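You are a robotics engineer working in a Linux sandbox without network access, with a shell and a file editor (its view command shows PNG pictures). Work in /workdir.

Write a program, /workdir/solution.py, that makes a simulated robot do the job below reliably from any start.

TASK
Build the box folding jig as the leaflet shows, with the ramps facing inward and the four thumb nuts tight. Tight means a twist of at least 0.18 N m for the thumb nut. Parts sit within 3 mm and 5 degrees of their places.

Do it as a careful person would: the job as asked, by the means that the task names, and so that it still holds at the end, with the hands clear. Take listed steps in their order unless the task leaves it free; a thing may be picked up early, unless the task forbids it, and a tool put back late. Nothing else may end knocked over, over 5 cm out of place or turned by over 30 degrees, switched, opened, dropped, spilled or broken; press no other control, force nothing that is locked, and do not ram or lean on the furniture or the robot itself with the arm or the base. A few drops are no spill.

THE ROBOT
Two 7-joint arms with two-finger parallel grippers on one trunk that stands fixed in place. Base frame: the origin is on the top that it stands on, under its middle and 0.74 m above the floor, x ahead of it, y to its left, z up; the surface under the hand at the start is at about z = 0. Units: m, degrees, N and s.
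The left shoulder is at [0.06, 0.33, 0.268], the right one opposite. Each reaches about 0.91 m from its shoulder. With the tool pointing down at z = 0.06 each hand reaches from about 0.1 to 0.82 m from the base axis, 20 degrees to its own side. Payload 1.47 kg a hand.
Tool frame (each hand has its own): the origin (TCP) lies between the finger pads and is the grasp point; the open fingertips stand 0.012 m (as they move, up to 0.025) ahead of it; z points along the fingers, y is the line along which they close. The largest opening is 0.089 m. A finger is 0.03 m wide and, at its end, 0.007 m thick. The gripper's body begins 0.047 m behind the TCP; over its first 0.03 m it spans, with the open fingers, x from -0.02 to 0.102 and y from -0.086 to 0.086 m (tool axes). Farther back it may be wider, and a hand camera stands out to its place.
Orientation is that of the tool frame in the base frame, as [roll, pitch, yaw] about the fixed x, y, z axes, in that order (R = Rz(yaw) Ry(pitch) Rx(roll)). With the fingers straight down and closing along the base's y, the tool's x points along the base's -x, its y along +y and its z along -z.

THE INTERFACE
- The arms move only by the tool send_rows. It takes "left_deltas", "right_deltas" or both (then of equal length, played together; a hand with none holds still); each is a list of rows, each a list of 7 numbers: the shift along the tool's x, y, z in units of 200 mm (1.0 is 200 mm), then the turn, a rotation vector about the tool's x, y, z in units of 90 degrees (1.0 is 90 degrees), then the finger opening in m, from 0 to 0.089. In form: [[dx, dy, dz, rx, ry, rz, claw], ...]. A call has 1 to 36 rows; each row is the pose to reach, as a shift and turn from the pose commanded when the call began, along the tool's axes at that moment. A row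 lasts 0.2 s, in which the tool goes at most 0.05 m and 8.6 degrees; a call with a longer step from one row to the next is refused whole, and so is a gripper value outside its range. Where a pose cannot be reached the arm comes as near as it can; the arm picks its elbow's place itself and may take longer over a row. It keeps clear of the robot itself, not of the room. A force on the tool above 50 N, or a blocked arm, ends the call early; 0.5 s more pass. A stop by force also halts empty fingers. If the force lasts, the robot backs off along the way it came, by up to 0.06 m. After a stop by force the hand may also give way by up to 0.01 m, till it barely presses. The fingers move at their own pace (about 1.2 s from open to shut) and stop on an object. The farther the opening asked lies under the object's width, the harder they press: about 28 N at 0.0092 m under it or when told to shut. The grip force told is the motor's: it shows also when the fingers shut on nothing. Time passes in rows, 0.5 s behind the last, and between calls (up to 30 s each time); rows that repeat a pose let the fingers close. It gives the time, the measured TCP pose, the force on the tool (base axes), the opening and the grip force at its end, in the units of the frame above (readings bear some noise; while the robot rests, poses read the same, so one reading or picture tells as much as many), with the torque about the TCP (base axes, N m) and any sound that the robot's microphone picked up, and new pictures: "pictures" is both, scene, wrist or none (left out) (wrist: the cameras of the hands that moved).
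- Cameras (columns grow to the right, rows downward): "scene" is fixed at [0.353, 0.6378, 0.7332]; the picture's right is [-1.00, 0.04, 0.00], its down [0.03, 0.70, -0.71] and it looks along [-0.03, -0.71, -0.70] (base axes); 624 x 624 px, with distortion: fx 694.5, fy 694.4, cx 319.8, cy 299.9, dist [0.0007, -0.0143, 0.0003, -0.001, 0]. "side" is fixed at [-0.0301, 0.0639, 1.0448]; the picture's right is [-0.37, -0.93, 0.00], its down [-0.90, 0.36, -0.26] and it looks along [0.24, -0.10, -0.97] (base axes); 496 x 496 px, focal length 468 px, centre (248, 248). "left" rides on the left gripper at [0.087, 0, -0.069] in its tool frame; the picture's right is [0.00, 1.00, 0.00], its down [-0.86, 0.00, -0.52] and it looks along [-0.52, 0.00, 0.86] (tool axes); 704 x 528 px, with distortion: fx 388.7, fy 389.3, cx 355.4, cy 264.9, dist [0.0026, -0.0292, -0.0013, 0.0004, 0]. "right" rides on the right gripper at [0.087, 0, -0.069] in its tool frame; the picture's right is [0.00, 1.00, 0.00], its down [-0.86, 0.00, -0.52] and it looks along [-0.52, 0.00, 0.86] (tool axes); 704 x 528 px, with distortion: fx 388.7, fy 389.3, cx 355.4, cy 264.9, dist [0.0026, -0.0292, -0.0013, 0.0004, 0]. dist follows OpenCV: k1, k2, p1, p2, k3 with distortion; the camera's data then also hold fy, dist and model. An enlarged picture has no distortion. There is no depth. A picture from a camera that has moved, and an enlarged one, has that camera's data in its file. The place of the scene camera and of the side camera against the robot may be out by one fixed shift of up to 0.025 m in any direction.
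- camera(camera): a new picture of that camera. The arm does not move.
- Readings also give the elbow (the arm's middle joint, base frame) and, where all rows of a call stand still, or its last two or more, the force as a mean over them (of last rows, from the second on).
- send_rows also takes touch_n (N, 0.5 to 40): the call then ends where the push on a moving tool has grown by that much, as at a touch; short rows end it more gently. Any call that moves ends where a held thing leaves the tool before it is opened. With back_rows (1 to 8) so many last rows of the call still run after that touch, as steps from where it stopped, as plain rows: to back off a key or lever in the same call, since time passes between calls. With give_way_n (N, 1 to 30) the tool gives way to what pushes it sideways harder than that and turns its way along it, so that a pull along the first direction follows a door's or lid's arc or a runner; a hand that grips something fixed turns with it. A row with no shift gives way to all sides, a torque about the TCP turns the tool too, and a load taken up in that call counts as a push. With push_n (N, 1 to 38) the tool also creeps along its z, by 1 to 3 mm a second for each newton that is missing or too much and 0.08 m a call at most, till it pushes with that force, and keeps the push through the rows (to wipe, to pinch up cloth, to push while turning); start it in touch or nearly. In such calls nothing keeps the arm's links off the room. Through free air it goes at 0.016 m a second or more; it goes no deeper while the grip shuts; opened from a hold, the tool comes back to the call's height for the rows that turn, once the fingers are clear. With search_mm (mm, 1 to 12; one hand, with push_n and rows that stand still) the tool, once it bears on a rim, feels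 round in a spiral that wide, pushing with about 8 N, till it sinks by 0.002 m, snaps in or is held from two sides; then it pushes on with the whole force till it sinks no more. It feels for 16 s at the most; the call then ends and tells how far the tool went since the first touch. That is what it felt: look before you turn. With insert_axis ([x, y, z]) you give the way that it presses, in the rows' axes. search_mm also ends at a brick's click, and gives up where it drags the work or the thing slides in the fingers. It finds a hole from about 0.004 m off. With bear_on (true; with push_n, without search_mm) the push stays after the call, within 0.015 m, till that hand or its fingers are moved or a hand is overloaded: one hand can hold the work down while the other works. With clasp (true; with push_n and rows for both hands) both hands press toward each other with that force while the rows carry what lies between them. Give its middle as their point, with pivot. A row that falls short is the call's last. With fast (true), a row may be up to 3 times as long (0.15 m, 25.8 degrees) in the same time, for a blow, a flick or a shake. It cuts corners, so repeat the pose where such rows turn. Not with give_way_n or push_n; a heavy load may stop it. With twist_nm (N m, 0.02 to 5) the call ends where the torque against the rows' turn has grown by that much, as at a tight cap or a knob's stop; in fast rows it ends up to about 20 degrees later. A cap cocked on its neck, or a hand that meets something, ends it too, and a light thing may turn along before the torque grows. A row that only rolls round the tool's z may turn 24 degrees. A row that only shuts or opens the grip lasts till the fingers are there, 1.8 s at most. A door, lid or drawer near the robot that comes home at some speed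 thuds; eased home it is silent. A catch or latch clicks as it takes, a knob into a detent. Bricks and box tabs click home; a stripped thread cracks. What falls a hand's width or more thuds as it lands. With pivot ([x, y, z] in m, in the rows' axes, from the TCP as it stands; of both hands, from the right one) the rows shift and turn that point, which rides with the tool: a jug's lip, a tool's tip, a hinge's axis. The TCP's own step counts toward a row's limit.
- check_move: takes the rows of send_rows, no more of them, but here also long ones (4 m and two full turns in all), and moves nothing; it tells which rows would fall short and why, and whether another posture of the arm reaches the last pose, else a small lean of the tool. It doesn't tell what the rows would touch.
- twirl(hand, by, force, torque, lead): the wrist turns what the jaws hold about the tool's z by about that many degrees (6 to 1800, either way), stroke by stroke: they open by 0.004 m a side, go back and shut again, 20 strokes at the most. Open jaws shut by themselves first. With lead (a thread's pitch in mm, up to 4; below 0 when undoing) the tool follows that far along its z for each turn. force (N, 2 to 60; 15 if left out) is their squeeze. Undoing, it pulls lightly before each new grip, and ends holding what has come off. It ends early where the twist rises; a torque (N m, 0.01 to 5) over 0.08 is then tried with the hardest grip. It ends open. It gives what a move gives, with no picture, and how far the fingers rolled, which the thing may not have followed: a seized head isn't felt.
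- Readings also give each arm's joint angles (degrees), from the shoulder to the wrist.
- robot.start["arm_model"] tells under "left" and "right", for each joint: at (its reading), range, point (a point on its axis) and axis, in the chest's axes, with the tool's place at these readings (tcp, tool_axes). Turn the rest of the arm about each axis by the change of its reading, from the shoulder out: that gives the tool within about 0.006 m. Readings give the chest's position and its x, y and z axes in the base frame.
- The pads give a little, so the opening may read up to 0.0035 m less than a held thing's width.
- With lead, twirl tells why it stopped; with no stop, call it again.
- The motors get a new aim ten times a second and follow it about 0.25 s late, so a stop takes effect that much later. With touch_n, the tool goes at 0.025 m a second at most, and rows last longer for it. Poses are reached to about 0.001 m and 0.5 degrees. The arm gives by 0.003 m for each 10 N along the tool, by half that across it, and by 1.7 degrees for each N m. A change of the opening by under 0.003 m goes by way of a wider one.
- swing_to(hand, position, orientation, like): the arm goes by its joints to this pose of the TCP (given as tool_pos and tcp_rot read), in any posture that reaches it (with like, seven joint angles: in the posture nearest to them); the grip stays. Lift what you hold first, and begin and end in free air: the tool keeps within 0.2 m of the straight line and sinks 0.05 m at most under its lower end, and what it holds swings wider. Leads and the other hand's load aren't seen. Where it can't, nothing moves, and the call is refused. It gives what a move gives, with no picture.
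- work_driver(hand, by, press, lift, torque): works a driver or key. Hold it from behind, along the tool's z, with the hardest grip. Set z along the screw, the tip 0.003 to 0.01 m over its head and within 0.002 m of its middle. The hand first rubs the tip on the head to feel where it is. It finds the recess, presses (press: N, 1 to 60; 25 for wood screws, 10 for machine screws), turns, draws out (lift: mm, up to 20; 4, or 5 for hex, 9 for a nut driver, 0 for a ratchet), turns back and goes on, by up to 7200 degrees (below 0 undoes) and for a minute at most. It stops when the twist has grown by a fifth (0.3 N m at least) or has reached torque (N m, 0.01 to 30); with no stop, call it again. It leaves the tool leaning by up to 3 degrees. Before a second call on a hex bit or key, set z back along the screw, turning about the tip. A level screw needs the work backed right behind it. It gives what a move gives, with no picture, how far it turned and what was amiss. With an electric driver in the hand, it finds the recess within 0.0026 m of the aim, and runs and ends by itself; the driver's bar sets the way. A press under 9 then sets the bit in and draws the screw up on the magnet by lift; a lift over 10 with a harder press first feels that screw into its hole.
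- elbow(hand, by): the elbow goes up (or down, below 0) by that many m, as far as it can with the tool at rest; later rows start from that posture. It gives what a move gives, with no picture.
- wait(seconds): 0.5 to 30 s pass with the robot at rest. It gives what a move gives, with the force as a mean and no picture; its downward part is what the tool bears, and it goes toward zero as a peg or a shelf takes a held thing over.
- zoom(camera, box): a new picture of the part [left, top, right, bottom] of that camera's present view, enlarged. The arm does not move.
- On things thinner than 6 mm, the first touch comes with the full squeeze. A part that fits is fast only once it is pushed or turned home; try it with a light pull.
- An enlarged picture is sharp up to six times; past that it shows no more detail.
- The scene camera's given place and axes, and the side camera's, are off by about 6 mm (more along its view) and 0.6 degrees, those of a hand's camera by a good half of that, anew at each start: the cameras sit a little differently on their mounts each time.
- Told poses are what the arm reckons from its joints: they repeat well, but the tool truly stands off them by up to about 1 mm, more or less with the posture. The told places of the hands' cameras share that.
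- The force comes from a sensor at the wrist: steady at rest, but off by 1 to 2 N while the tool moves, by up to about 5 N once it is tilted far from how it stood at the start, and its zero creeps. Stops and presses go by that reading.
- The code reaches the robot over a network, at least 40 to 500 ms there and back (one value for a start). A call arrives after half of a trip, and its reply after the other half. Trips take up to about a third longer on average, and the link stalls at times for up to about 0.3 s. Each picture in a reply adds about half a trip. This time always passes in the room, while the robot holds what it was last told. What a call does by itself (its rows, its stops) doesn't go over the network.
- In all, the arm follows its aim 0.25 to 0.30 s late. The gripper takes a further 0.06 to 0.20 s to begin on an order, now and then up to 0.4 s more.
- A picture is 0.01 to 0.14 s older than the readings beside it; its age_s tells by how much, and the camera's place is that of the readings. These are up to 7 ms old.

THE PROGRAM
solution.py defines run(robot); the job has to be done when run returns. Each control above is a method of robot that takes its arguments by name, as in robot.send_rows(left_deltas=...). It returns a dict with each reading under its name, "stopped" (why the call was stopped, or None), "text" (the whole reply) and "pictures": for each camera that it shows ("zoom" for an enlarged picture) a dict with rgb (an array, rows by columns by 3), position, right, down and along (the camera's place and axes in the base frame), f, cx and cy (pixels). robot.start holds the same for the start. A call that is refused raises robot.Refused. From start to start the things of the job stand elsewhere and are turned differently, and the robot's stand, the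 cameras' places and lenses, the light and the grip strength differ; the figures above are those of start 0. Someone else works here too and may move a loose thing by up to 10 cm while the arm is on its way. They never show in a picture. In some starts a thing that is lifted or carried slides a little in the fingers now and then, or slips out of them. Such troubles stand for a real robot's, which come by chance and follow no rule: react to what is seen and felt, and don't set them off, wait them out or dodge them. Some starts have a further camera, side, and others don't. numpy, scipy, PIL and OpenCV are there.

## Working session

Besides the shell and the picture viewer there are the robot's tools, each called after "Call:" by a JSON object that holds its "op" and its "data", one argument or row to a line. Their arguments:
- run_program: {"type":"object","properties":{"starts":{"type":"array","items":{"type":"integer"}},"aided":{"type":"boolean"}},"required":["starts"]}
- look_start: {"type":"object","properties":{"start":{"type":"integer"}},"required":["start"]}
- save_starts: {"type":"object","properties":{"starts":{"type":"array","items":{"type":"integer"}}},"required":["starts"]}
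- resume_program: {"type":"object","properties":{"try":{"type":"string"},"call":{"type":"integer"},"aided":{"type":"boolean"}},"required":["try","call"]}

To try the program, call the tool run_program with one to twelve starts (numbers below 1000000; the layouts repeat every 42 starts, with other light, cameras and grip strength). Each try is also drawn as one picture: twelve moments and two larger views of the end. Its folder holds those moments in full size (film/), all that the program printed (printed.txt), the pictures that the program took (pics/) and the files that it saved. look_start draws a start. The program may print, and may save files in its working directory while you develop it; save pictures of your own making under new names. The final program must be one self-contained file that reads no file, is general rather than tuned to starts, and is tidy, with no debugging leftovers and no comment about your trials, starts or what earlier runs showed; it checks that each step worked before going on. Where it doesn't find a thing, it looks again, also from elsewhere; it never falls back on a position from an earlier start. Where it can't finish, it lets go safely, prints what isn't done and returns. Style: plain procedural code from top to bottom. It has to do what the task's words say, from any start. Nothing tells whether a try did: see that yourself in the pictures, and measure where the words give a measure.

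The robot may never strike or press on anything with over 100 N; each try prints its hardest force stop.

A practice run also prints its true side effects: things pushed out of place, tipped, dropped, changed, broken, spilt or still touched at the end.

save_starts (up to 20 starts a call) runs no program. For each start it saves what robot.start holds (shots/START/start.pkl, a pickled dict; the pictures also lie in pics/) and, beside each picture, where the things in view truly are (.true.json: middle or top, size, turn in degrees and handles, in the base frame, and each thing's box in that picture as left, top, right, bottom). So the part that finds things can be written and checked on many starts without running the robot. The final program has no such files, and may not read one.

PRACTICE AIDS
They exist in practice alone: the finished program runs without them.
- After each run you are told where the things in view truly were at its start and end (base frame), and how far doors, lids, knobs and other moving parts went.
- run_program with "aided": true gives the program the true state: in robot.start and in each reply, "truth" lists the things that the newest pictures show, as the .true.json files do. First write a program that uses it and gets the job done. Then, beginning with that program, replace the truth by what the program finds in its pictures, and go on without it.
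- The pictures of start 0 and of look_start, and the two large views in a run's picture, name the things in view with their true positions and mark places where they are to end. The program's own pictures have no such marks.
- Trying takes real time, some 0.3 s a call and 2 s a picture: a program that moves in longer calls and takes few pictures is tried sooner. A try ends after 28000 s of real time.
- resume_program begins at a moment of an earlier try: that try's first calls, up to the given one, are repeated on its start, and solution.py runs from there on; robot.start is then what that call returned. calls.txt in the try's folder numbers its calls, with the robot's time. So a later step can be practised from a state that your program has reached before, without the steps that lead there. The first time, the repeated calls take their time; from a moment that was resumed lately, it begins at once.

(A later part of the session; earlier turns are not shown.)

Call:
{"op": "run_program", "data": {
  "starts": [4,17,29,35,37,11],
  "aided": true
}}

```text
start 4: the program ran to its end; ended at 60 s after 34 calls; force stops 0; side effects: none; picture: runs/010_start4/film.png
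truly, at the start (base frame, m): jig base middle [0.255, -0.17, 0.036], turned 98.0 degrees; long fence middle [0.495, 0.182, 0.033], turned -112.0 degrees; short fence middle [0.346, 0.088, 0.03], turned 86.0 degrees; long fence middle [0.216, 0.187, 0.026], turned -160.0 degrees; short fence middle [0.192, 0.038, 0.027], turned -28.0 degrees; corner clamp middle [0.422, -0.387, 0.014], turned 150.0 degrees; corner clamp middle [0.434, -0.566, 0.006], turned 89.0 degrees; corner clamp middle [0.134, -0.447, 0.006], turned 27.0 degrees; corner clamp middle [0.252, -0.416, 0.014], turned -128.0 degrees; thumb nut middle [0.348, -0.521, 0.012], turned -72.0 degrees; thumb nut middle [0.257, -0.579, 0.007], turned -86.0 degrees; thumb nut middle [0.269, -0.504, 0.015], turned 13.0 degrees; thumb nut middle [0.432, -0.164, 0.007], turned -46.0 degrees; jig leaflet middle [0.617, -0.181, 0.133], turned -91.0 degrees; fence board middle [0.368, 0.085, 0.004], turned -90.0 degrees; red t-shirt middle [0.09, -0.893, 0.011], its own corners (two of the hem, then the upper outer ends) [[0.118, -1.003, 0.013], [0.043, -1.002, 0.007], [0.024, -0.923, 0.009], [0.154, -0.922, 0.011]], the middle of its top edge [0.095, -1.005, 0.009], 29% lying open
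truly, at the end (base frame, m): jig base middle [0.255, -0.17, 0.036], turned 98.0 degrees; long fence middle [0.495, 0.182, 0.033], turned -112.0 degrees; short fence middle [0.346, 0.088, 0.03], turned 86.0 degrees; long fence middle [0.216, 0.187, 0.026], turned -160.0 degrees; short fence middle [0.192, 0.038, 0.027], turned -28.0 degrees; corner clamp middle [0.422, -0.387, 0.014], turned 150.0 degrees; corner clamp middle [0.434, -0.566, 0.006], turned 89.0 degrees; corner clamp middle [0.134, -0.447, 0.006], turned 27.0 degrees; corner clamp middle [0.252, -0.416, 0.014], turned -128.0 degrees; thumb nut middle [0.348, -0.521, 0.012], turned -72.0 degrees; thumb nut middle [0.257, -0.579, 0.007], turned -86.0 degrees; thumb nut middle [0.269, -0.504, 0.015], turned 13.0 degrees; thumb nut middle [0.432, -0.164, 0.007], turned -46.0 degrees; fence board middle [0.368, 0.085, 0.004], turned -90.0 degrees; clamp board middle [0.368, -0.425, 0.004], turned -90.0 degrees; jig leaflet middle [0.617, -0.181, 0.133], turned -91.0 degrees
5, 0]  off 0 F [0.2, 0.3, -0.4] Tz -0.02 w 0.0888  [1.2/9]
#10 camera left [0.8/9]
#11 swing_to right t=17.0 [377.4, -620.0, 359.7] [-172.2, -8.2, -90.7] q [-40, -18, -1, 117, -2, 70, 49]  off 0 F [0.2, -0.1, 0.3] Tz 0.01 w 0.0888  [0.9/11]
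#12 swing_to right t=19.7 [511.9, -301.1, 368.0] [-179.8, -23.1, -0.1] q [4, -23, 0, 124, -2, 55, 5]  off 0 F [-0.1, 0.0, 0.0] Tz 0.0 w 0.0888  [1.4/12]
#13 camera right [0.9/13]
#14 swing_to right t=23.3 [272.9, -279.5, 367.5] [180.0, -22.8, 0.0] q [17, -71, 2, 148, -5, 81, 18]  off 0 F [-0.1, 0.1, 0.1] Tz 0.0 w 0.0888  [1.2/14]
#15 camera right [1.0/15]
#16 swing_to right t=27.0 [490.3, -605.5, 367.7] [179.9, -23.1, -30.0] q [-31, -11, -2, 114, 1, 54, -3]  off 1 F [-0.2, 0.0, 0.1] Tz 0.0 w 0.0888  [1.3/17]
#17 camera right [0.8/17]
#18 swing_to right t=30.4 [176.8, -590.6, 367.9] [179.8, -23.1, -59.8] q [-66, -58, -2, 144, 1, 70, -7]  off 1 F [0.0, 0.2, 0.1] Tz -0.01 w 0.0888  [1.2/19]
#19 camera right [1.1/20]
#20 swing_to right t=33.4 [334.4, -394.1, 275.8] [171.0, -7.3, 45.6] q [-11, -51, -2, 152, 0, 67, -58]  off 0 F [-0.1, 0.0, 0.1] Tz 0.0 w 0.0888  [1.0/21]
#21 swing_to right t=35.5 [255.5, -169.7, 189.8] [-179.9, 0.2, 150.0] q [42, -44, -2, 160, -2, 64, -109]  off 0 F [-0.5, 0.1, 0.0] Tz 0.0 w 0.0888  [0.9/22]
#22 camera right [1.0/23]
#23 swing_to right t=39.4 [255.6, -169.9, 189.8] [180.0, 0.1, 29.9] q [38, -44, 1, 160, 1, 64, 9]  off 1 F [0.0, -0.1, 0.1] Tz 0.0 w 0.0888  [1.4/24]
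#24 camera right [0.8/25]
#25 swing_to right t=43.4 [255.8, -170.2, 190.3] [-179.9, 0.0, -90.2] q [34, -44, 5, 160, 4, 64, 126]  off 2 F [-0.1, 0.1, 0.0] Tz 0.0 w 0.0888  [1.4/27]
#26 camera right [1.1/28]
#27 swing_to right t=46.6 [285.5, -518.9, 369.3] [-179.8, 0.1, -166.2] q [-40, -35, 0, 125, 0, 90, 126]  off 0 F [-0.1, 0.1, -0.1] Tz 0.0 w 0.0888  [1.2/29]
#28 swing_to left t=49.0 [474.6, 46.7, 290.2] [169.7, -5.5, 30.4] q [31, -4, 4, 115, 0, 58, 64]  off 2 F [0.5, 0.2, 0.0] Tz -0.01 w 0.0888  [0.9/30]
#29 swing_to left t=51.3 [254.0, -169.7, 189.9] [180.0, 0.0, 59.8] q [62, 15, 7, 105, -2, 60, 130]  off 3 F [0.2, 0.3, 0.0] Tz 0.0 w 0.0888  [1.3/31]
#30 camera left [0.8/32]
#31 swing_to left t=55.4 [254.2, -169.8, 189.7] [-179.9, 0.1, -59.8] q [65, 15, 4, 105, -1, 60, 10]  off 3 F [0.2, -0.2, -0.1] Tz -0.01 w 0.0888  [1.4/33]
#32 camera left [1.1/35]
#33 swing_to left t=59.4 [254.2, -169.5, 190.3] [-179.9, 0.0, 179.7] q [71, 14, -3, 105, 1, 60, -112]  off 0 F [-0.3, -0.3, -0.2] Tz 0.0 w 0.0888  [1.4/36]
#34 camera left [0.8/37]

start 17: the program ran to its end; ended at 53 s after 34 calls; force stops 0; side effects: none; picture: runs/010_start17/film.png
truly, at the start (base frame, m): jig base middle [0.298, -0.22, 0.036], turned -90.0 degrees; long fence middle [0.416, 0.042, 0.034], turned -92.0 degrees; short fence middle [0.348, 0.045, 0.03], turned -92.0 degrees; long fence middle [0.28, 0.047, 0.034], turned -92.0 degrees; short fence middle [0.166, 0.045, 0.029], turned 8.0 degrees; corner clamp middle [0.458, -0.576, 0.014], turned -8.0 degrees; corner clamp middle [0.221, -0.465, 0.014], turned -13.0 degrees; corner clamp middle [0.084, -0.492, 0.006], turned -124.0 degrees; corner clamp middle [0.102, -0.606, 0.006], turned -176.0 degrees; thumb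 nut middle [0.247, -0.401, 0.015], turned -79.0 degrees; thumb nut middle [0.545, -0.477, 0.007], turned -83.0 degrees; thumb nut middle [0.38, -0.598, 0.007], turned 96.0 degrees; thumb nut middle [0.192, -0.379, 0.012], turned 4.0 degrees; jig leaflet middle [0.573, -0.21, 0.133], turned -92.0 degrees; red t-shirt middle [0.04, -0.943, 0.011], its own corners (two of the hem, then the upper outer ends) [[0.068, -1.053, 0.013], [-0.007, -1.052, 0.007], [-0.026, -0.973, 0.009], [0.104, -0.972, 0.011]], the middle of its top edge [0.045, -1.055, 0.009], 29% lying open; fence board middle [0.314, 0.046, 0.004], turned -92.0 degrees
truly, at the end (base frame, m): jig base middle [0.298, -0.22, 0.036], turned -90.0 degrees; long fence middle [0.416, 0.042, 0.034], turned -92.0 degrees; short fence middle [0.348, 0.045, 0.03], turned -92.0 degrees; long fence middle [0.28, 0.047, 0.034], turned -92.0 degrees; short fence middle [0.166, 0.045, 0.029], turned 8.0 degrees; corner clamp middle [0.458, -0.576, 0.014], turned -8.0 degrees; corner clamp middle [0.221, -0.465, 0.014], turned -13.0 degrees; corner clamp middle [0.084, -0.492, 0.006], turned -124.0 degrees; corner clamp middle [0.102, -0.606, 0.006], turned -176.0 degrees; thumb nut middle [0.247, -0.401, 0.015], turned -79.0 degrees; thumb nut middle [0.545, -0.477, 0.007], turned -83.0 degrees; thumb nut middle [0.38, -0.598, 0.007], turned 96.0 degrees; thumb nut middle [0.192, -0.379, 0.012], turned 4.0 degrees; jig leaflet middle [0.573, -0.21, 0.133], turned -92.0 degrees; clamp board middle [0.318, -0.475, 0.004], turned -90.0 degrees; fence board middle [0.314, 0.046, 0.004], turned -92.0 degrees
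0 F [0.0, 0.2, 0.3] Tz -0.02 w 0.0888  [1.0/8]
#10 camera left [1.0/9]
#11 swing_to right t=14.9 [375.2, -621.4, 350.1] [-171.8, -8.3, -90.7] q [-42, -19, 0, 119, -1, 68, 48]  off 1 F [-0.2, -0.2, -0.2] Tz 0.01 w 0.0888  [1.1/10]
#12 swing_to right t=17.5 [512.4, -300.8, 368.0] [-179.7, -23.0, -0.2] q [4, -23, 1, 124, -2, 55, 5]  off 0 F [-0.1, 0.1, -0.4] Tz -0.02 w 0.0888  [1.1/11]
#13 camera right [1.0/12]
#14 swing_to right t=20.6 [272.4, -280.5, 368.1] [179.8, -23.1, 0.0] q [17, -71, 2, 148, -5, 81, 18]  off 0 F [0.0, -0.1, -0.2] Tz 0.0 w 0.0888  [1.1/13]
#15 camera right [0.7/14]
#16 swing_to right t=23.2 [491.0, -606.7, 367.8] [179.9, -22.9, -29.9] q [-31, -11, -2, 114, 1, 54, -4]  off 1 F [-0.2, 0.2, -0.2] Tz 0.0 w 0.0888  [1.1/15]
#17 camera right [1.0/16]
#18 swing_to right t=25.4 [176.3, -590.2, 368.0] [-179.7, -23.3, -60.1] q [-65, -58, -2, 145, 1, 70, -7]  off 1 F [-0.1, -0.1, -0.2] Tz 0.02 w 0.0888  [0.8/17]
#19 camera right [0.8/18]
#20 swing_to right t=27.8 [328.7, -429.7, 276.3] [170.2, -6.1, 45.3] q [-20, -49, -2, 151, 0, 66, -66]  off 0 F [-0.3, 0.2, -0.3] Tz -0.01 w 0.0888  [0.9/19]
#21 swing_to right t=29.9 [298.1, -219.5, 190.2] [-179.8, 0.3, 150.1] q [28, -41, -3, 158, -2, 63, -123]  off 0 F [0.0, -0.2, -0.5] Tz -0.01 w 0.0888  [0.8/20]
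#22 camera right [0.9/21]
#23 swing_to right t=33.4 [298.3, -219.8, 189.7] [179.8, 0.1, 30.0] q [24, -41, 1, 158, 0, 63, -5]  off 0 F [0.2, -0.1, -0.3] Tz 0.0 w 0.0888  [1.4/22]
#24 camera right [0.7/23]
#25 swing_to right t=37.0 [297.9, -220.0, 190.5] [180.0, -0.1, -90.2] q [23, -41, 2, 158, 1, 63, 114]  off 0 F [-0.2, 0.1, -0.1] Tz 0.0 w 0.0888  [1.3/24]
#26 camera right [0.9/25]
#27 swing_to right t=39.5 [284.4, -518.6, 369.3] [179.7, 0.1, -154.0] q [-40, -35, 0, 125, 0, 90, 114]  off 0 F [0.0, 0.0, -0.3] Tz 0.0 w 0.0888  [1.0/26]
#28 swing_to left t=42.4 [508.5, 36.7, 300.9] [-170.7, -6.8, -90.3] q [22, 2, 12, 106, 0, 61, -57]  off 13 F [0.0, 0.1, 0.0] Tz 0.0 w 0.0888  [1.1/28]
#29 swing_to left t=44.4 [297.9, -218.9, 189.9] [-179.8, -0.1, 179.7] q [66, 26, 0, 88, 0, 66, -114]  off 3 F [-0.5, 0.2, 0.0] Tz -0.01 w 0.0888  [1.2/29]
#30 camera left [0.7/30]
#31 swing_to left t=48.8 [297.8, -220.0, 190.3] [179.8, 0.0, -60.0] q [66, 27, 1, 87, 0, 66, 7]  off 0 F [0.0, 0.3, -0.1] Tz 0.0 w 0.0888  [1.7/31]
#32 camera left [1.0/32]
#33 swing_to left t=52.3 [297.7, -220.0, 189.8] [179.9, 0.0, 60.0] q [64, 27, 3, 88, -2, 66, 128]  off 0 F [-0.1, 0.1, 0.0] Tz -0.01 w 0.0888  [1.4/34]
#34 camera left [0.7/34]

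start 29: the program ran to its end; ended at 52 s after 34 calls; force stops 0; side effects: none; picture: runs/010_start29/film.png
truly, at the start (base frame, m): jig base middle [0.348, 0.13, 0.036], turned -90.0 degrees; long fence middle [0.548, 0.481, 0.015], turned -83.0 degrees; short fence middle [0.402, 0.385, 0.03], turned -90.0 degrees; long fence middle [0.334, 0.385, 0.034], turned -90.0 degrees; short fence middle [0.178, 0.423, 0.015], turned -83.0 degrees; corner clamp middle [0.471, -0.161, 0.014], turned -18.0 degrees; corner clamp middle [0.481, -0.273, 0.006], turned -151.0 degrees; corner clamp middle [0.408, -0.057, 0.014], turned 34.0 degrees; corner clamp middle [0.254, -0.264, 0.006], turned 165.0 degrees; thumb nut middle [0.579, -0.132, 0.007], turned 152.0 degrees; thumb nut middle [0.128, 0.154, 0.007], turned -153.0 degrees; thumb nut middle [0.175, -0.155, 0.007], turned -104.0 degrees; thumb nut middle [0.111, 0.017, 0.007], turned -14.0 degrees; jig leaflet middle [0.628, 0.128, 0.133], turned -90.0 degrees; clamp board middle [0.368, -0.125, 0.004], turned -90.0 degrees; fence board middle [0.368, 0.385, 0.004], turned -90.0 degrees
truly, at the end (base frame, m): jig base middle [0.348, 0.13, 0.036], turned -90.0 degrees; long fence middle [0.548, 0.481, 0.015], turned -83.0 degrees; short fence middle [0.402, 0.385, 0.03], turned -90.0 degrees; long fence middle [0.334, 0.385, 0.034], turned -90.0 degrees; short fence middle [0.178, 0.423, 0.015], turned -83.0 degrees; corner clamp middle [0.471, -0.161, 0.014], turned -18.0 degrees; corner clamp middle [0.481, -0.273, 0.006], turned -151.0 degrees; corner clamp middle [0.408, -0.057, 0.014], turned 34.0 degrees; corner clamp middle [0.254, -0.264, 0.006], turned 165.0 degrees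; thumb nut middle [0.579, -0.132, 0.007], turned 152.0 degrees; thumb nut middle [0.128, 0.154, 0.007], turned -153.0 degrees; thumb nut middle [0.175, -0.155, 0.007], turned -104.0 degrees; thumb nut middle [0.111, 0.017, 0.007], turned -14.0 degrees; jig leaflet middle [0.628, 0.128, 0.133], turned -90.0 degrees; clamp board middle [0.368, -0.125, 0.004], turned -90.0 degrees; fence board middle [0.368, 0.385, 0.004], turned -90.0 degrees
0/7]
#9 camera left [0.8/8]
#10 swing_to left t=14.3 [511.6, 330.9, 367.4] [-179.8, -23.1, 0.2] q [0, -23, 0, 125, 0, 55, 0]  off 0 F [0.1, 0.0, 0.0] Tz -0.02 w 0.0888  [1.1/9]
#11 camera left [0.9/10]
#12 swing_to right t=16.4 [489.4, -293.5, 367.9] [179.9, -22.8, 150.2] q [4, 9, -7, 82, 12, 109, -151]  off 0 F [-0.1, -0.7, -0.3] Tz -0.04 w 0.0888  [0.9/11]
#13 camera right [0.8/12]
#14 swing_to right t=18.6 [249.1, -273.8, 367.5] [179.9, -22.9, 149.9] q [11, -38, -7, 126, 10, 110, -142]  off 0 F [-0.2, -0.1, 0.1] Tz -0.01 w 0.0888  [0.9/13]
#15 camera right [0.9/14]
#16 swing_to right t=21.2 [474.1, -589.9, 367.7] [179.9, -23.0, 119.9] q [-33, 25, -6, 60, 12, 117, -156]  off 0 F [0.0, -0.1, 0.1] Tz -0.01 w 0.0888  [1.0/15]
#17 camera right [0.9/16]
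#18 swing_to right t=23.6 [169.5, -568.1, 368.0] [179.7, -23.0, 90.1] q [-61, -23, -9, 115, 5, 109, -158]  off 3 F [0.0, 0.0, 0.0] Tz 0.0 w 0.0888  [0.9/17]
#19 camera right [0.8/18]
#20 swing_to right t=25.9 [473.3, -360.1, 289.2] [-175.5, -10.5, 133.1] q [0, -3, -6, 109, 3, 85, -140]  off 0 F [-0.5, 0.1, -0.3] Tz -0.01 w 0.0888  [1.0/19]
#21 swing_to right t=28.6 [349.1, 129.5, 190.3] [-179.9, -0.1, 179.7] q [58, 16, -1, 103, 0, 61, -122]  off 3 F [-0.2, -0.2, 0.0] Tz -0.01 w 0.0888  [1.1/20]
#22 camera right [0.9/21]
#23 swing_to right t=32.8 [347.8, 130.3, 190.1] [-179.9, -0.1, 60.0] q [57, 16, 1, 104, 0, 61, -2]  off 1 F [0.0, 0.0, -0.3] Tz -0.02 w 0.0888  [1.5/23]
#24 camera right [0.7/23]
#25 swing_to right t=36.2 [347.9, 130.2, 190.4] [-179.8, -0.1, -60.1] q [55, 16, 4, 104, -1, 61, 119]  off 0 F [-0.1, 0.2, 0.0] Tz -0.01 w 0.0888  [1.4/25]
#26 camera right [1.0/26]
#27 swing_to right t=39.0 [484.5, -263.6, 308.0] [-179.5, -0.6, -109.7] q [8, -10, 2, 114, 0, 75, 119]  off 0 F [-0.3, 0.2, -0.2] Tz -0.01 w 0.0888  [1.0/27]
#28 swing_to right t=41.5 [285.7, -518.7, 368.2] [179.9, 0.0, -159.1] q [-40, -35, 0, 125, 0, 90, 119]  off 0 F [0.2, 0.2, 0.2] Tz -0.02 w 0.0888  [1.0/28]
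#29 swing_to left t=45.6 [348.2, 130.8, 189.6] [179.9, -0.2, 90.0] q [29, -21, 5, 144, 2, 57, 123]  off 2 F [-0.1, 0.1, -0.1] Tz 0.0 w 0.0888  [2.0/30]
#30 camera left [0.8/31]
#31 swing_to left t=48.9 [348.2, 129.9, 189.4] [-180.0, -0.2, -30.1] q [37, -21, -2, 144, -1, 56, 5]  off 1 F [-0.2, 0.0, -0.3] Tz 0.0 w 0.0888  [1.2/32]
#32 camera left [0.9/33]
#33 swing_to left t=52.3 [348.2, 130.3, 189.8] [-179.9, -0.2, -149.9] q [38, -21, -4, 144, -1, 57, -114]  off 0 F [0.0, 0.3, -0.3] Tz 0.0 w 0.0888  [1.3/34]
#34 camera left [0.8/35]

start 35: the program ran to its end; ended at 52 s after 34 calls; force stops 0; side effects: none; picture: runs/010_start35/film.png
truly, at the start (base frame, m): jig base middle [0.298, -0.22, 0.036], turned -90.0 degrees; long fence middle [0.422, 0.065, 0.034], turned 82.0 degrees; short fence middle [0.103, -0.078, 0.022], turned 110.0 degrees; long fence middle [0.294, 0.057, 0.034], turned 67.0 degrees; short fence middle [0.168, 0.076, 0.029], turned -30.0 degrees; corner clamp middle [0.518, -0.608, 0.006], turned 162.0 degrees; corner clamp middle [0.294, -0.455, 0.014], turned 92.0 degrees; corner clamp middle [0.028, -0.515, 0.006], turned 33.0 degrees; corner clamp middle [0.261, -0.542, 0.014], turned -31.0 degrees; thumb nut middle [0.438, -0.468, 0.015], turned -76.0 degrees; thumb nut middle [0.252, -0.646, 0.007], turned -116.0 degrees; thumb nut middle [0.113, -0.487, 0.007], turned 70.0 degrees; thumb nut middle [0.576, -0.513, 0.007], turned 58.0 degrees; fence board middle [0.318, 0.035, 0.004], turned -90.0 degrees; jig leaflet middle [0.578, -0.216, 0.133], turned -90.0 degrees; red t-shirt middle [0.04, -0.943, 0.011], its own corners (two of the hem, then the upper outer ends) [[0.068, -1.053, 0.013], [-0.008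, -1.052, 0.007], [-0.026, -0.973, 0.009], [0.103, -0.972, 0.011]], the middle of its top edge [0.045, -1.055, 0.009], 29% lying open
truly, at the end (base frame, m): jig base middle [0.298, -0.22, 0.036], turned -90.0 degrees; long fence middle [0.422, 0.065, 0.034], turned 82.0 degrees; short fence middle [0.103, -0.078, 0.022], turned 110.0 degrees; long fence middle [0.294, 0.057, 0.034], turned 67.0 degrees; short fence middle [0.168, 0.076, 0.029], turned -30.0 degrees; corner clamp middle [0.518, -0.608, 0.006], turned 162.0 degrees; corner clamp middle [0.294, -0.455, 0.014], turned 92.0 degrees; corner clamp middle [0.028, -0.515, 0.006], turned 33.0 degrees; corner clamp middle [0.261, -0.542, 0.014], turned -31.0 degrees; thumb nut middle [0.438, -0.468, 0.015], turned -76.0 degrees; thumb nut middle [0.252, -0.646, 0.007], turned -116.0 degrees; thumb nut middle [0.113, -0.487, 0.007], turned 70.0 degrees; thumb nut middle [0.576, -0.513, 0.007], turned 58.0 degrees; jig leaflet middle [0.578, -0.216, 0.133], turned -90.0 degrees; fence board middle [0.318, 0.035, 0.004], turned -90.0 degrees; clamp board middle [0.318, -0.475, 0.004], turned -90.0 degrees
 F [0.2, -0.5, -0.3] Tz 0.01 w 0.0889  [0.8/8]
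#10 camera left [0.7/9]
#11 swing_to right t=13.6 [376.7, -620.5, 350.0] [-172.0, -8.6, -90.6] q [-42, -19, 0, 119, -1, 68, 48]  off 0 F [-0.6, -1.2, 0.5] Tz 0.04 w 0.0889  [0.9/10]
#12 swing_to right t=16.1 [512.2, -301.0, 368.0] [-179.7, -23.0, -0.1] q [4, -23, 1, 124, -1, 56, 5]  off 0 F [-1.0, -1.1, 0.4] Tz 0.06 w 0.0889  [1.2/11]
#13 camera right [0.7/12]
#14 swing_to right t=19.0 [272.1, -280.2, 367.8] [-179.8, -22.8, -0.2] q [17, -71, 2, 148, -5, 82, 18]  off 1 F [-0.9, -1.1, 0.4] Tz 0.05 w 0.0889  [1.2/13]
#15 camera right [1.0/14]
#16 swing_to right t=22.2 [490.8, -605.5, 367.9] [180.0, -22.8, -30.0] q [-31, -11, -2, 114, 1, 54, -3]  off 1 F [-1.0, -1.4, 0.8] Tz 0.1 w 0.0889  [1.2/15]
#17 camera right [0.8/16]
#18 swing_to right t=25.1 [177.1, -590.8, 367.8] [-179.9, -22.9, -60.2] q [-66, -57, -2, 144, 1, 70, -7]  off 1 F [-0.7, -1.6, 1.0] Tz 0.08 w 0.0889  [1.1/17]
#19 camera right [0.9/18]
#20 swing_to right t=28.2 [327.8, -431.1, 277.0] [170.1, -5.8, 45.3] q [-20, -49, -2, 151, 0, 67, -66]  off 0 F [-0.6, -0.6, 0.2] Tz 0.02 w 0.0889  [1.2/19]
#21 swing_to right t=30.3 [297.6, -219.9, 190.2] [-179.9, 0.3, 150.2] q [28, -42, -3, 158, -2, 63, -123]  off 0 F [0.1, 0.0, -0.2] Tz -0.01 w 0.0889  [0.9/20]
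#22 camera right [1.0/21]
#23 swing_to right t=33.7 [297.7, -220.2, 189.8] [179.9, 0.1, 30.1] q [24, -41, 1, 158, 0, 63, -6]  off 0 F [-0.1, 0.1, 0.0] Tz -0.01 w 0.0889  [1.3/23]
#24 camera right [0.7/23]
#25 swing_to right t=37.1 [297.7, -220.4, 190.1] [-180.0, 0.1, -90.1] q [23, -42, 2, 158, 1, 63, 114]  off 0 F [0.1, 0.1, -0.1] Tz 0.0 w 0.0889  [1.3/25]
#26 camera right [0.9/26]
#27 swing_to right t=40.3 [285.4, -518.7, 368.3] [-179.9, 0.0, -153.6] q [-40, -35, 0, 125, 0, 90, 114]  off 0 F [0.0, 0.4, -0.2] Tz -0.01 w 0.0889  [1.2/27]
#28 swing_to left t=42.6 [507.7, 34.4, 301.5] [170.1, -5.8, 30.2] q [27, 2, 7, 106, -1, 61, 64]  off 5 F [0.0, -0.2, 0.0] Tz -0.01 w 0.0889  [0.9/28]
#29 swing_to left t=44.6 [297.4, -220.2, 189.4] [-179.9, 0.0, 60.0] q [63, 27, 4, 87, -2, 66, 128]  off 0 F [0.0, -0.3, 0.0] Tz -0.01 w 0.0889  [1.2/29]
#30 camera left [0.7/30]
#31 swing_to left t=48.1 [297.9, -220.0, 189.7] [-180.0, 0.1, -59.9] q [65, 27, 2, 87, -1, 66, 8]  off 1 F [-0.1, 0.0, 0.0] Tz 0.0 w 0.0889  [1.3/31]
#32 camera left [0.9/32]
#33 swing_to left t=51.5 [298.1, -219.8, 189.5] [180.0, 0.0, 179.9] q [67, 27, 0, 87, 0, 66, -114]  off 3 F [-0.1, -0.2, 0.1] Tz 0.0 w 0.0889  [1.4/34]
#34 camera left [0.7/34]

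start 37: the program ran to its end; ended at 53 s after 35 calls; force stops 0; side effects: none; picture: runs/010_start37/film.png
truly, at the start (base frame, m): jig base middle [0.348, 0.03, 0.036], turned -90.0 degrees; long fence middle [0.47, 0.285, 0.034], turned -90.0 degrees; short fence middle [0.402, 0.285, 0.03], turned -90.0 degrees; long fence middle [0.334, 0.285, 0.034], turned -90.0 degrees; short fence middle [0.222, 0.273, 0.029], turned 176.0 degrees; corner clamp middle [0.48, -0.329, 0.012], turned 160.0 degrees; corner clamp middle [0.449, -0.142, 0.014], turned 176.0 degrees; corner clamp middle [0.309, -0.337, 0.012], turned 153.0 degrees; corner clamp middle [0.584, -0.253, 0.006], turned -10.0 degrees; thumb nut middle [0.67, -0.229, 0.007], turned -108.0 degrees; thumb nut middle [0.23, -0.209, 0.015], turned -27.0 degrees; thumb nut middle [0.142, -0.083, 0.007], turned 87.0 degrees; thumb nut middle [0.195, -0.076, 0.007], turned -59.0 degrees; clamp board middle [0.368, -0.225, 0.004], turned -90.0 degrees; jig leaflet middle [0.608, 0.03, 0.133], turned -90.0 degrees; fence board middle [0.368, 0.285, 0.004], turned -90.0 degrees
truly, at the end (base frame, m): jig base middle [0.348, 0.03, 0.036], turned -90.0 degrees; long fence middle [0.47, 0.285, 0.034], turned -90.0 degrees; short fence middle [0.402, 0.285, 0.03], turned -90.0 degrees; long fence middle [0.334, 0.285, 0.034], turned -90.0 degrees; short fence middle [0.222, 0.273, 0.029], turned 176.0 degrees; corner clamp middle [0.48, -0.329, 0.012], turned 160.0 degrees; corner clamp middle [0.449, -0.142, 0.014], turned 176.0 degrees; corner clamp middle [0.309, -0.337, 0.012], turned 153.0 degrees; corner clamp middle [0.584, -0.253, 0.006], turned -10.0 degrees;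 thumb nut middle [0.67, -0.229, 0.007], turned -108.0 degrees; thumb nut middle [0.23, -0.209, 0.015], turned -27.0 degrees; thumb nut middle [0.142, -0.083, 0.007], turned 87.0 degrees; thumb nut middle [0.195, -0.076, 0.007], turned -59.0 degrees; jig leaflet middle [0.608, 0.03, 0.133], turned -90.0 degrees; fence board middle [0.368, 0.285, 0.004], turned -90.0 degrees; clamp board middle [0.368, -0.225, 0.004], turned -90.0 degrees
11]
#14 camera right [0.7/12]
#15 swing_to right t=20.4 [249.1, -273.8, 367.7] [-179.9, -23.1, 150.0] q [11, -38, -7, 126, 10, 110, -142]  off 0 F [0.2, -0.6, 0.1] Tz -0.01 w 0.0888 ['head pan, tilt: [-1.0, 55.4]'] [0.8/13]
#16 camera right [1.1/14]
#17 swing_to right t=22.8 [473.8, -590.1, 367.8] [179.9, -23.0, 120.2] q [-33, 25, -6, 59, 12, 117, -156]  off 0 F [0.5, -0.4, 0.1] Tz 0.01 w 0.0888 ['head pan, tilt: [-1.0, 55.4]'] [0.9/15]
#18 camera right [0.8/16]
#19 swing_to right t=25.1 [170.0, -567.4, 367.7] [179.9, -23.1, 89.8] q [-61, -23, -9, 115, 5, 109, -158]  off 3 F [0.4, -0.3, 0.4] Tz 0.02 w 0.0888 ['head pan, tilt: [-1.0, 55.4]'] [1.0/17]
#20 camera right [0.8/18]
#21 swing_to right t=28.0 [431.4, -379.2, 278.8] [-176.4, -10.9, 133.0] q [-4, -11, -6, 119, 3, 83, -143]  off 0 F [0.4, -0.2, 0.0] Tz 0.01 w 0.0888 ['head pan, tilt: [-1.0, 55.4]'] [1.2/19]
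#22 swing_to right t=30.7 [348.7, 29.4, 190.8] [179.9, 0.1, 179.9] q [45, 1, 7, 123, 0, 57, -129]  off 10 F [0.1, -0.1, 0.1] Tz 0.0 w 0.0888 ['head pan, tilt: [-1.0, 55.4]'] [1.4/21]
#23 camera right [0.7/22]
#24 swing_to right t=34.0 [348.8, 29.4, 190.3] [-180.0, 0.1, 60.1] q [44, 1, 8, 122, 0, 57, -9]  off 8 F [0.0, -0.2, -0.1] Tz 0.01 w 0.0888 ['head pan, tilt: [-1.0, 55.4]'] [1.2/23]
#25 camera right [1.0/24]
#26 swing_to right t=37.2 [349.2, 29.9, 189.9] [179.9, 0.0, -59.8] q [43, 1, 8, 122, 0, 57, 111]  off 5 F [0.0, 0.1, -0.3] Tz 0.0 w 0.0888 ['head pan, tilt: [-1.0, 55.4]'] [1.3/25]
#27 camera right [0.8/26]
#28 swing_to right t=39.9 [449.3, -292.0, 292.9] [-179.7, -1.4, -105.6] q [0, -17, 5, 123, 0, 74, 111]  off 0 F [0.0, 0.0, 0.0] Tz 0.0 w 0.0888 ['head pan, tilt: [-1.0, 55.4]'] [1.0/27]
#29 swing_to right t=42.3 [285.3, -518.2, 369.1] [-179.9, 0.0, -151.2] q [-40, -35, 0, 125, 0, 90, 111]  off 0 F [-0.1, -0.1, -0.1] Tz 0.0 w 0.0888 ['head pan, tilt: [-1.0, 55.4]'] [1.2/28]
#30 swing_to left t=46.0 [347.8, 29.9, 190.0] [179.9, -0.2, 59.9] q [42, -8, 4, 132, 0, 56, 106]  off 1 F [0.3, 0.1, 0.0] Tz 0.0 w 0.0888 ['head pan, tilt: [-1.0, 55.4]'] [1.5/30]
#31 camera left [1.0/31]
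#32 swing_to left t=49.2 [348.2, 30.0, 189.7] [-180.0, -0.2, -60.2] q [47, -8, -1, 132, 0, 56, -14]  off 0 F [0.1, -0.1, -0.2] Tz 0.0 w 0.0888 ['head pan, tilt: [-1.0, 55.4]'] [1.3/32]
#33 camera left [0.7/33]
#34 swing_to left t=52.5 [348.3, 30.4, 190.3] [179.9, 0.1, -179.9] q [53, -8, -6, 132, -1, 56, -133]  off 3 F [0.3, 0.1, -0.2] Tz 0.0 w 0.0888 ['head pan, tilt: [-1.0, 55.4]'] [1.2/34]
#35 camera left [1.0/35]

start 11: the program ran to its end; ended at 50 s after 33 calls; force stops 0; side effects: none; picture: runs/010_start11/film.png
truly, at the start (base frame, m): jig base middle [0.348, -0.27, 0.036], turned -90.0 degrees; long fence middle [0.494, 0.039, 0.033], turned 15.0 degrees; short fence middle [0.151, -0.184, 0.022], turned -110.0 degrees; long fence middle [0.313, 0.077, 0.034], turned -82.0 degrees; short fence middle [0.158, -0.012, 0.026], turned -134.0 degrees; corner clamp middle [0.418, -0.697, 0.006], turned 85.0 degrees; corner clamp middle [0.181, -0.362, 0.006], turned -109.0 degrees; corner clamp middle [0.24, -0.627, 0.012], turned -26.0 degrees; corner clamp middle [0.117, -0.498, 0.006], turned 64.0 degrees; thumb nut middle [0.565, -0.523, 0.007], turned -126.0 degrees; thumb nut middle [0.3, -0.544, 0.015], turned -133.0 degrees; thumb nut middle [0.391, -0.493, 0.015], turned -11.0 degrees; thumb nut middle [0.576, -0.595, 0.007], turned -106.0 degrees; fence board middle [0.339, -0.009, 0.004], turned -95.0 degrees; red t-shirt middle [0.09, -0.993, 0.011], its own corners (two of the hem, then the upper outer ends) [[0.118, -1.103, 0.013], [0.042, -1.102, 0.007], [0.024, -1.023, 0.009], [0.153, -1.022, 0.011]], the middle of its top edge [0.095, -1.105, 0.009], 29% lying open; jig leaflet middle [0.608, -0.27, 0.133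], turned -90.0 degrees
truly, at the end (base frame, m): jig base middle [0.348, -0.27, 0.036], turned -90.0 degrees; long fence middle [0.494, 0.039, 0.033], turned 15.0 degrees; short fence middle [0.151, -0.184, 0.022], turned -110.0 degrees; long fence middle [0.313, 0.077, 0.034], turned -82.0 degrees; short fence middle [0.158, -0.012, 0.026], turned -134.0 degrees; corner clamp middle [0.418, -0.697, 0.006], turned 85.0 degrees; corner clamp middle [0.181, -0.362, 0.006], turned -109.0 degrees; corner clamp middle [0.24, -0.627, 0.012], turned -26.0 degrees; corner clamp middle [0.117, -0.498, 0.006], turned 64.0 degrees; thumb nut middle [0.565, -0.523, 0.007], turned -126.0 degrees; thumb nut middle [0.3, -0.544, 0.015], turned -133.0 degrees; thumb nut middle [0.391, -0.493, 0.015], turned -11.0 degrees; thumb nut middle [0.576, -0.595, 0.007], turned -106.0 degrees; jig leaflet middle [0.608, -0.27, 0.133], turned -90.0 degrees; clamp board middle [0.368, -0.525, 0.004], turned -90.0 degrees; fence board middle [0.339, -0.009, 0.004], turned -95.0 degrees
, 0.2, 0.2] Tz -0.02 w 0.0888  [1.0/6]
#8 camera left [0.8/7]
#9 swing_to left t=11.6 [512.6, 330.1, 368.2] [-180.0, -22.9, 0.0] q [0, -23, 0, 124, 0, 56, 0]  off 0 F [0.4, 0.3, 0.4] Tz -0.04 w 0.0888  [0.9/8]
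#10 camera left [0.8/8]
#11 swing_to right t=14.4 [376.1, -620.7, 350.5] [-172.0, -8.4, -90.9] q [-42, -19, 0, 119, -1, 68, 48]  off 0 F [-0.2, -0.1, 0.3] Tz 0.02 w 0.0888  [1.1/10]
#12 swing_to right t=16.2 [510.7, -299.3, 367.9] [179.6, -23.1, 0.1] q [4, -23, 1, 124, -2, 55, 6]  off 0 F [-0.1, 0.4, 0.3] Tz -0.01 w 0.0888  [0.8/11]
#13 camera right [0.7/11]
#14 swing_to right t=19.2 [272.5, -280.4, 367.7] [179.9, -23.1, -0.1] q [17, -71, 2, 148, -5, 81, 18]  off 0 F [0.1, 0.2, 0.1] Tz -0.01 w 0.0888  [1.1/13]
#15 camera right [1.2/14]
#16 swing_to right t=22.3 [490.7, -605.3, 367.6] [-179.9, -23.0, -30.1] q [-31, -11, -2, 114, 1, 54, -3]  off 1 F [-0.2, -0.1, 0.5] Tz 0.02 w 0.0888  [1.1/15]
#17 camera right [0.7/16]
#18 swing_to right t=25.2 [176.4, -590.2, 367.8] [-179.9, -23.2, -60.1] q [-65, -58, -2, 145, 1, 70, -7]  off 1 F [-0.1, 0.2, 0.2] Tz 0.02 w 0.0888  [1.1/17]
#19 camera right [1.1/18]
#20 swing_to right t=28.4 [348.3, -269.7, 189.8] [-179.7, 0.1, 120.2] q [15, -33, -3, 153, -2, 60, -107]  off 0 F [0.2, 0.0, 0.1] Tz 0.01 w 0.0888  [1.2/19]
#21 camera right [0.8/20]
#22 swing_to right t=31.8 [348.6, -270.2, 189.6] [-180.0, -0.1, -0.1] q [11, -33, 1, 154, 1, 60, 11]  off 1 F [0.0, 0.3, 0.0] Tz 0.01 w 0.0888  [1.4/22]
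#23 camera right [1.0/23]
#24 swing_to right t=35.2 [348.7, -270.2, 190.1] [-179.9, 0.0, -120.0] q [7, -33, 4, 153, 3, 60, 129]  off 2 F [-0.2, 0.5, 0.2] Tz -0.01 w 0.0888  [1.3/24]
#25 camera right [0.8/25]
#26 swing_to right t=37.3 [285.0, -518.8, 369.4] [179.7, 0.4, -169.2] q [-41, -35, 0, 125, 0, 90, 129]  off 0 F [0.0, 0.2, 0.1] Tz 0.01 w 0.0888  [0.9/26]
#27 swing_to left t=40.2 [548.1, 20.6, 319.2] [170.1, -5.8, 30.4] q [31, 10, 2, 93, -1, 66, 63]  off 0 F [-0.2, 0.1, 0.0] Tz -0.01 w 0.0888  [1.4/27]
#28 swing_to left t=42.4 [348.1, -269.5, 190.0] [-179.9, 0.0, 60.2] q [63, 43, 3, 61, -2, 76, 125]  off 0 F [0.0, 0.2, 0.2] Tz 0.0 w 0.0888  [1.0/28]
#29 camera left [1.1/29]
#30 swing_to left t=46.6 [348.5, -269.5, 189.9] [-180.0, 0.0, -60.0] q [64, 43, 1, 62, -1, 76, 5]  off 1 F [0.1, 0.4, 0.1] Tz 0.0 w 0.0888  [1.6/31]
#31 camera left [0.8/32]
#32 swing_to left t=50.1 [348.3, -270.0, 189.7] [-179.9, -0.1, -180.0] q [64, 43, 1, 61, 0, 76, -116]  off 2 F [-0.2, -0.1, -0.7] Tz 0.0 w 0.0888  [1.3/33]
#33 camera left [1.1/34]
```

```bash
cd /workdir; for d in $(ls -d runs/*|tail -6); do echo $d; tail -1 $d/printed.txt; grep -h "REFUSED\|cannot\|\['" $d/printed.txt | cut -c1-300; grep -o "off [0-9]*" $d/printed.txt | cut -c5- | tr '\n' ' '; echo; done
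```

```text
runs/010_start11
#33 camera left [1.1/34]
2 1 0 0 0 0 0 1 1 0 1 2 0 0 0 1 2 
runs/010_start17
#34 camera left [0.7/34]
4 1 0 0 1 0 0 1 1 0 0 0 0 0 13 3 0 0 
runs/010_start29
#34 camera left [0.8/35]
3 1 1 0 0 0 0 0 3 0 3 1 0 0 0 2 1 0 
runs/010_start35
#34 camera left [0.7/34]
3 1 0 0 0 0 1 1 1 0 0 0 0 0 5 0 1 3 
runs/010_start37
#35 camera left [1.0/35]
#1 send_rows left t=1.2 [434.5, 160.1, 340.7] [-179.9, 0.1, -179.9] q [39, -14, -13, 112, -3, 81, -153]  F [0.0, -0.2, -0.4] Tz 0.0 w 0.0888 ['head pan, tilt: [-1.0, 55.4]'] [0.5/0]
#2 send_rows right t=2.4 [423.3, -185.3, 339.9] [179.9, 0.1, -179.9] q [81, -28, -46, 115, -20, 85, -140]  F [0.3, 0.0, -0.2] Tz 0.0 w 0.0888 ['head pan, tilt: [-1.0, 55.4]'] [0.5/1]
#3 swing_to right t=4.6 [390.8, -390.6, 369.9] [177.0, 0.0, 140.8] q [21, -31, -24, 120, -10, 87, -140]  off 0 F [0.2, 0.2, 0.2] Tz 0.01 w 0.0888 ['head pan, tilt: [-1.0, 55.4]'] [1.0/2]
#4 swing_to right t=6.7 [284.6, -518.4, 368.6] [179.8, -0.2, 100.2] q [-37, -35, -2, 125, -1, 90, -139]  off 3 F [0.2, -0.2, -0.2] Tz 0.0 w 0.0888 ['head pan, tilt: [-1.0, 55.4]'] [1.0/3]
#5 swing_to left t=8.7 [494.3, -41.0, 368.2] [180.0, -23.0, -120.1] q [34, 18, -4, 74, 24, 88, -91]  off 1 F [-0.1, -0.1, -0.1] Tz 0.0 w 0.0888 ['head pan, tilt: [-1.0, 55.4]'] [1.1/4]
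#7 swing_to left t=10.9 [220.2, -42.2, 368.1] [-180.0, -23.1, -89.9] q [63, -30, -2, 130, 11, 61, -32]  off 1 F [0.0, 0.2, 0.0] Tz 0.0 w 0.0888 ['head pan, tilt: [-1.0, 55.4]'] [0.9/6]
#9 swing_to left t=13.4 [269.9, 386.4, 367.6] [-180.0, -23.1, 29.9] q [-10, -71, 2, 148, -6, 82, 21]  off 0 F [0.1, 0.1, 0.0] Tz 0.0 w 0.0888 ['head pan, tilt: [-1.0, 55.4]'] [1.0/8]
#11 swing_to left t=16.1 [511.6, 330.9, 367.5] [-180.0, -22.9, 0.2] q [0, -23, 0, 124, 0, 55, 0]  off 0 F [0.2, 0.2, 0.0] Tz -0.01 w 0.0888 ['head pan, tilt: [-1.0, 55.4]'] [1.1/10]
#13 swing_to right t=18.2 [489.6, -293.0, 367.5] [-179.8, -23.0, 149.8] q [4, 9, -7, 82, 12, 109, -150]  off 0 F [0.0, -0.6, -0.1] Tz -0.02 w 0.0888 ['head pan, tilt: [-1.0, 55.4]'] [0.8/11]
#15 swing_to right t=20.4 [249.1, -273.8, 367.7] [-179.9, -23.1, 150.0] q [11, -38, -7, 126, 10, 110, -142]  off 0 F [0.2, -0.6, 0.1] Tz -0.01 w 0.0888 ['head pan, tilt: [-1.0, 55.4]'] [0.8/13]
#17 swing_to right t=22.8 [473.8, -590.1, 367.8] [179.9, -23.0, 120.2] q [-33, 25, -6, 59, 12, 117, -156]  off 0 F [0.5, -0.4, 0.1] Tz 0.01 w 0.0888 ['head pan, tilt: [-1.0, 55.4]'] [0.9/15]
#19 swing_to right t=25.1 [170.0, -567.4, 367.7] [179.9, -23.1, 89.8] q [-61, -23, -9, 115, 5, 109, -158]  off 3 F [0.4, -0.3, 0.4] Tz 0.02 w 0.0888 ['head pan, tilt: [-1.0, 55.4]'] [1.0/17]
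#21 swing_to right t=28.0 [431.4, -379.2, 278.8] [-176.4, -10.9, 133.0] q [-4, -11, -6, 119, 3, 83, -143]  off 0 F [0.4, -0.2, 0.0] Tz 0.01 w 0.0888 ['head pan, tilt: [-1.0, 55.4]'] [1.2/19]
#22 swing_to right t=30.7 [348.7, 29.4, 190.8] [179.9, 0.1, 179.9] q [45, 1, 7, 123, 0, 57, -129]  off 10 F [0.1, -0.1, 0.1] Tz 0.0 w 0.0888 ['head pan, tilt: [-1.0, 55.4]'] [1.4/21]
#24 swing_to right t=34.0 [348.8, 29.4, 190.3] [-180.0, 0.1, 60.1] q [44, 1, 8, 122, 0, 57, -9]  off 8 F [0.0, -0.2, -0.1] Tz 0.01 w 0.0888 ['head pan, tilt: [-1.0, 55.4]'] [1.2/23]
#26 swing_to right t=37.2 [349.2, 29.9, 189.9] [179.9, 0.0, -59.8] q [43, 1, 8, 122, 0, 57, 111]  off 5 F [0.0, 0.1, -0.3] Tz 0.0 w 0.0888 ['head pan, tilt: [-1.0, 55.4]'] [1.3/25]
#28 swing_to right t=39.9 [449.3, -292.0, 292.9] [-179.7, -1.4, -105.6] q [0, -17, 5, 123, 0, 74, 111]  off 0 F [0.0, 0.0, 0.0] Tz 0.0 w 0.0888 ['head pan, tilt: [-1.0, 55.4]'] [1.0/27]
#29 swing_to right t=42.3 [285.3, -518.2, 369.1] [-179.9, 0.0, -151.2] q [-40, -35, 0, 125, 0, 90, 111]  off 0 F [-0.1, -0.1, -0.1] Tz 0.0 w 0.0888 ['head pan, tilt: [-1.0, 55.4]'] [1.2/28]
#30 swing_to left t=46.0 [347.8, 29.9, 190.0] [179.9, -0.2, 59.9] q [42, -8, 4, 132, 0, 56, 106]  off 1 F [0.3, 0.1, 0.0] Tz 0.0 w 0.0888 ['head pan, tilt: [-1.0, 55.4]'] [1.5/30]
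#32 swing_to left t=49.2 [348.2, 30.0, 189.7] [-180.0, -0.2, -60.2] q [47, -8, -1, 132, 0, 56, -14]  off 0 F [0.1, -0.1, -0.2] Tz 0.0 w 0.0888 ['head pan, tilt: [-1.0, 55.4]'] [1.3/32]
#34 swing_to left t=52.5 [348.3, 30.4, 190.3] [179.9, 0.1, -179.9] q [53, -8, -6, 132, -1, 56, -133]  off 3 F [0.3, 0.1, -0.2] Tz 0.0 w 0.0888 ['head pan, tilt: [-1.0, 55.4]'] [1.2/34]
0 3 1 1 0 0 0 0 0 3 0 10 8 5 0 0 1 0 3 
runs/010_start4
#34 camera left [0.8/37]
5 1 0 0 0 0 0 1 1 0 0 1 2 0 2 3 3 0 
```

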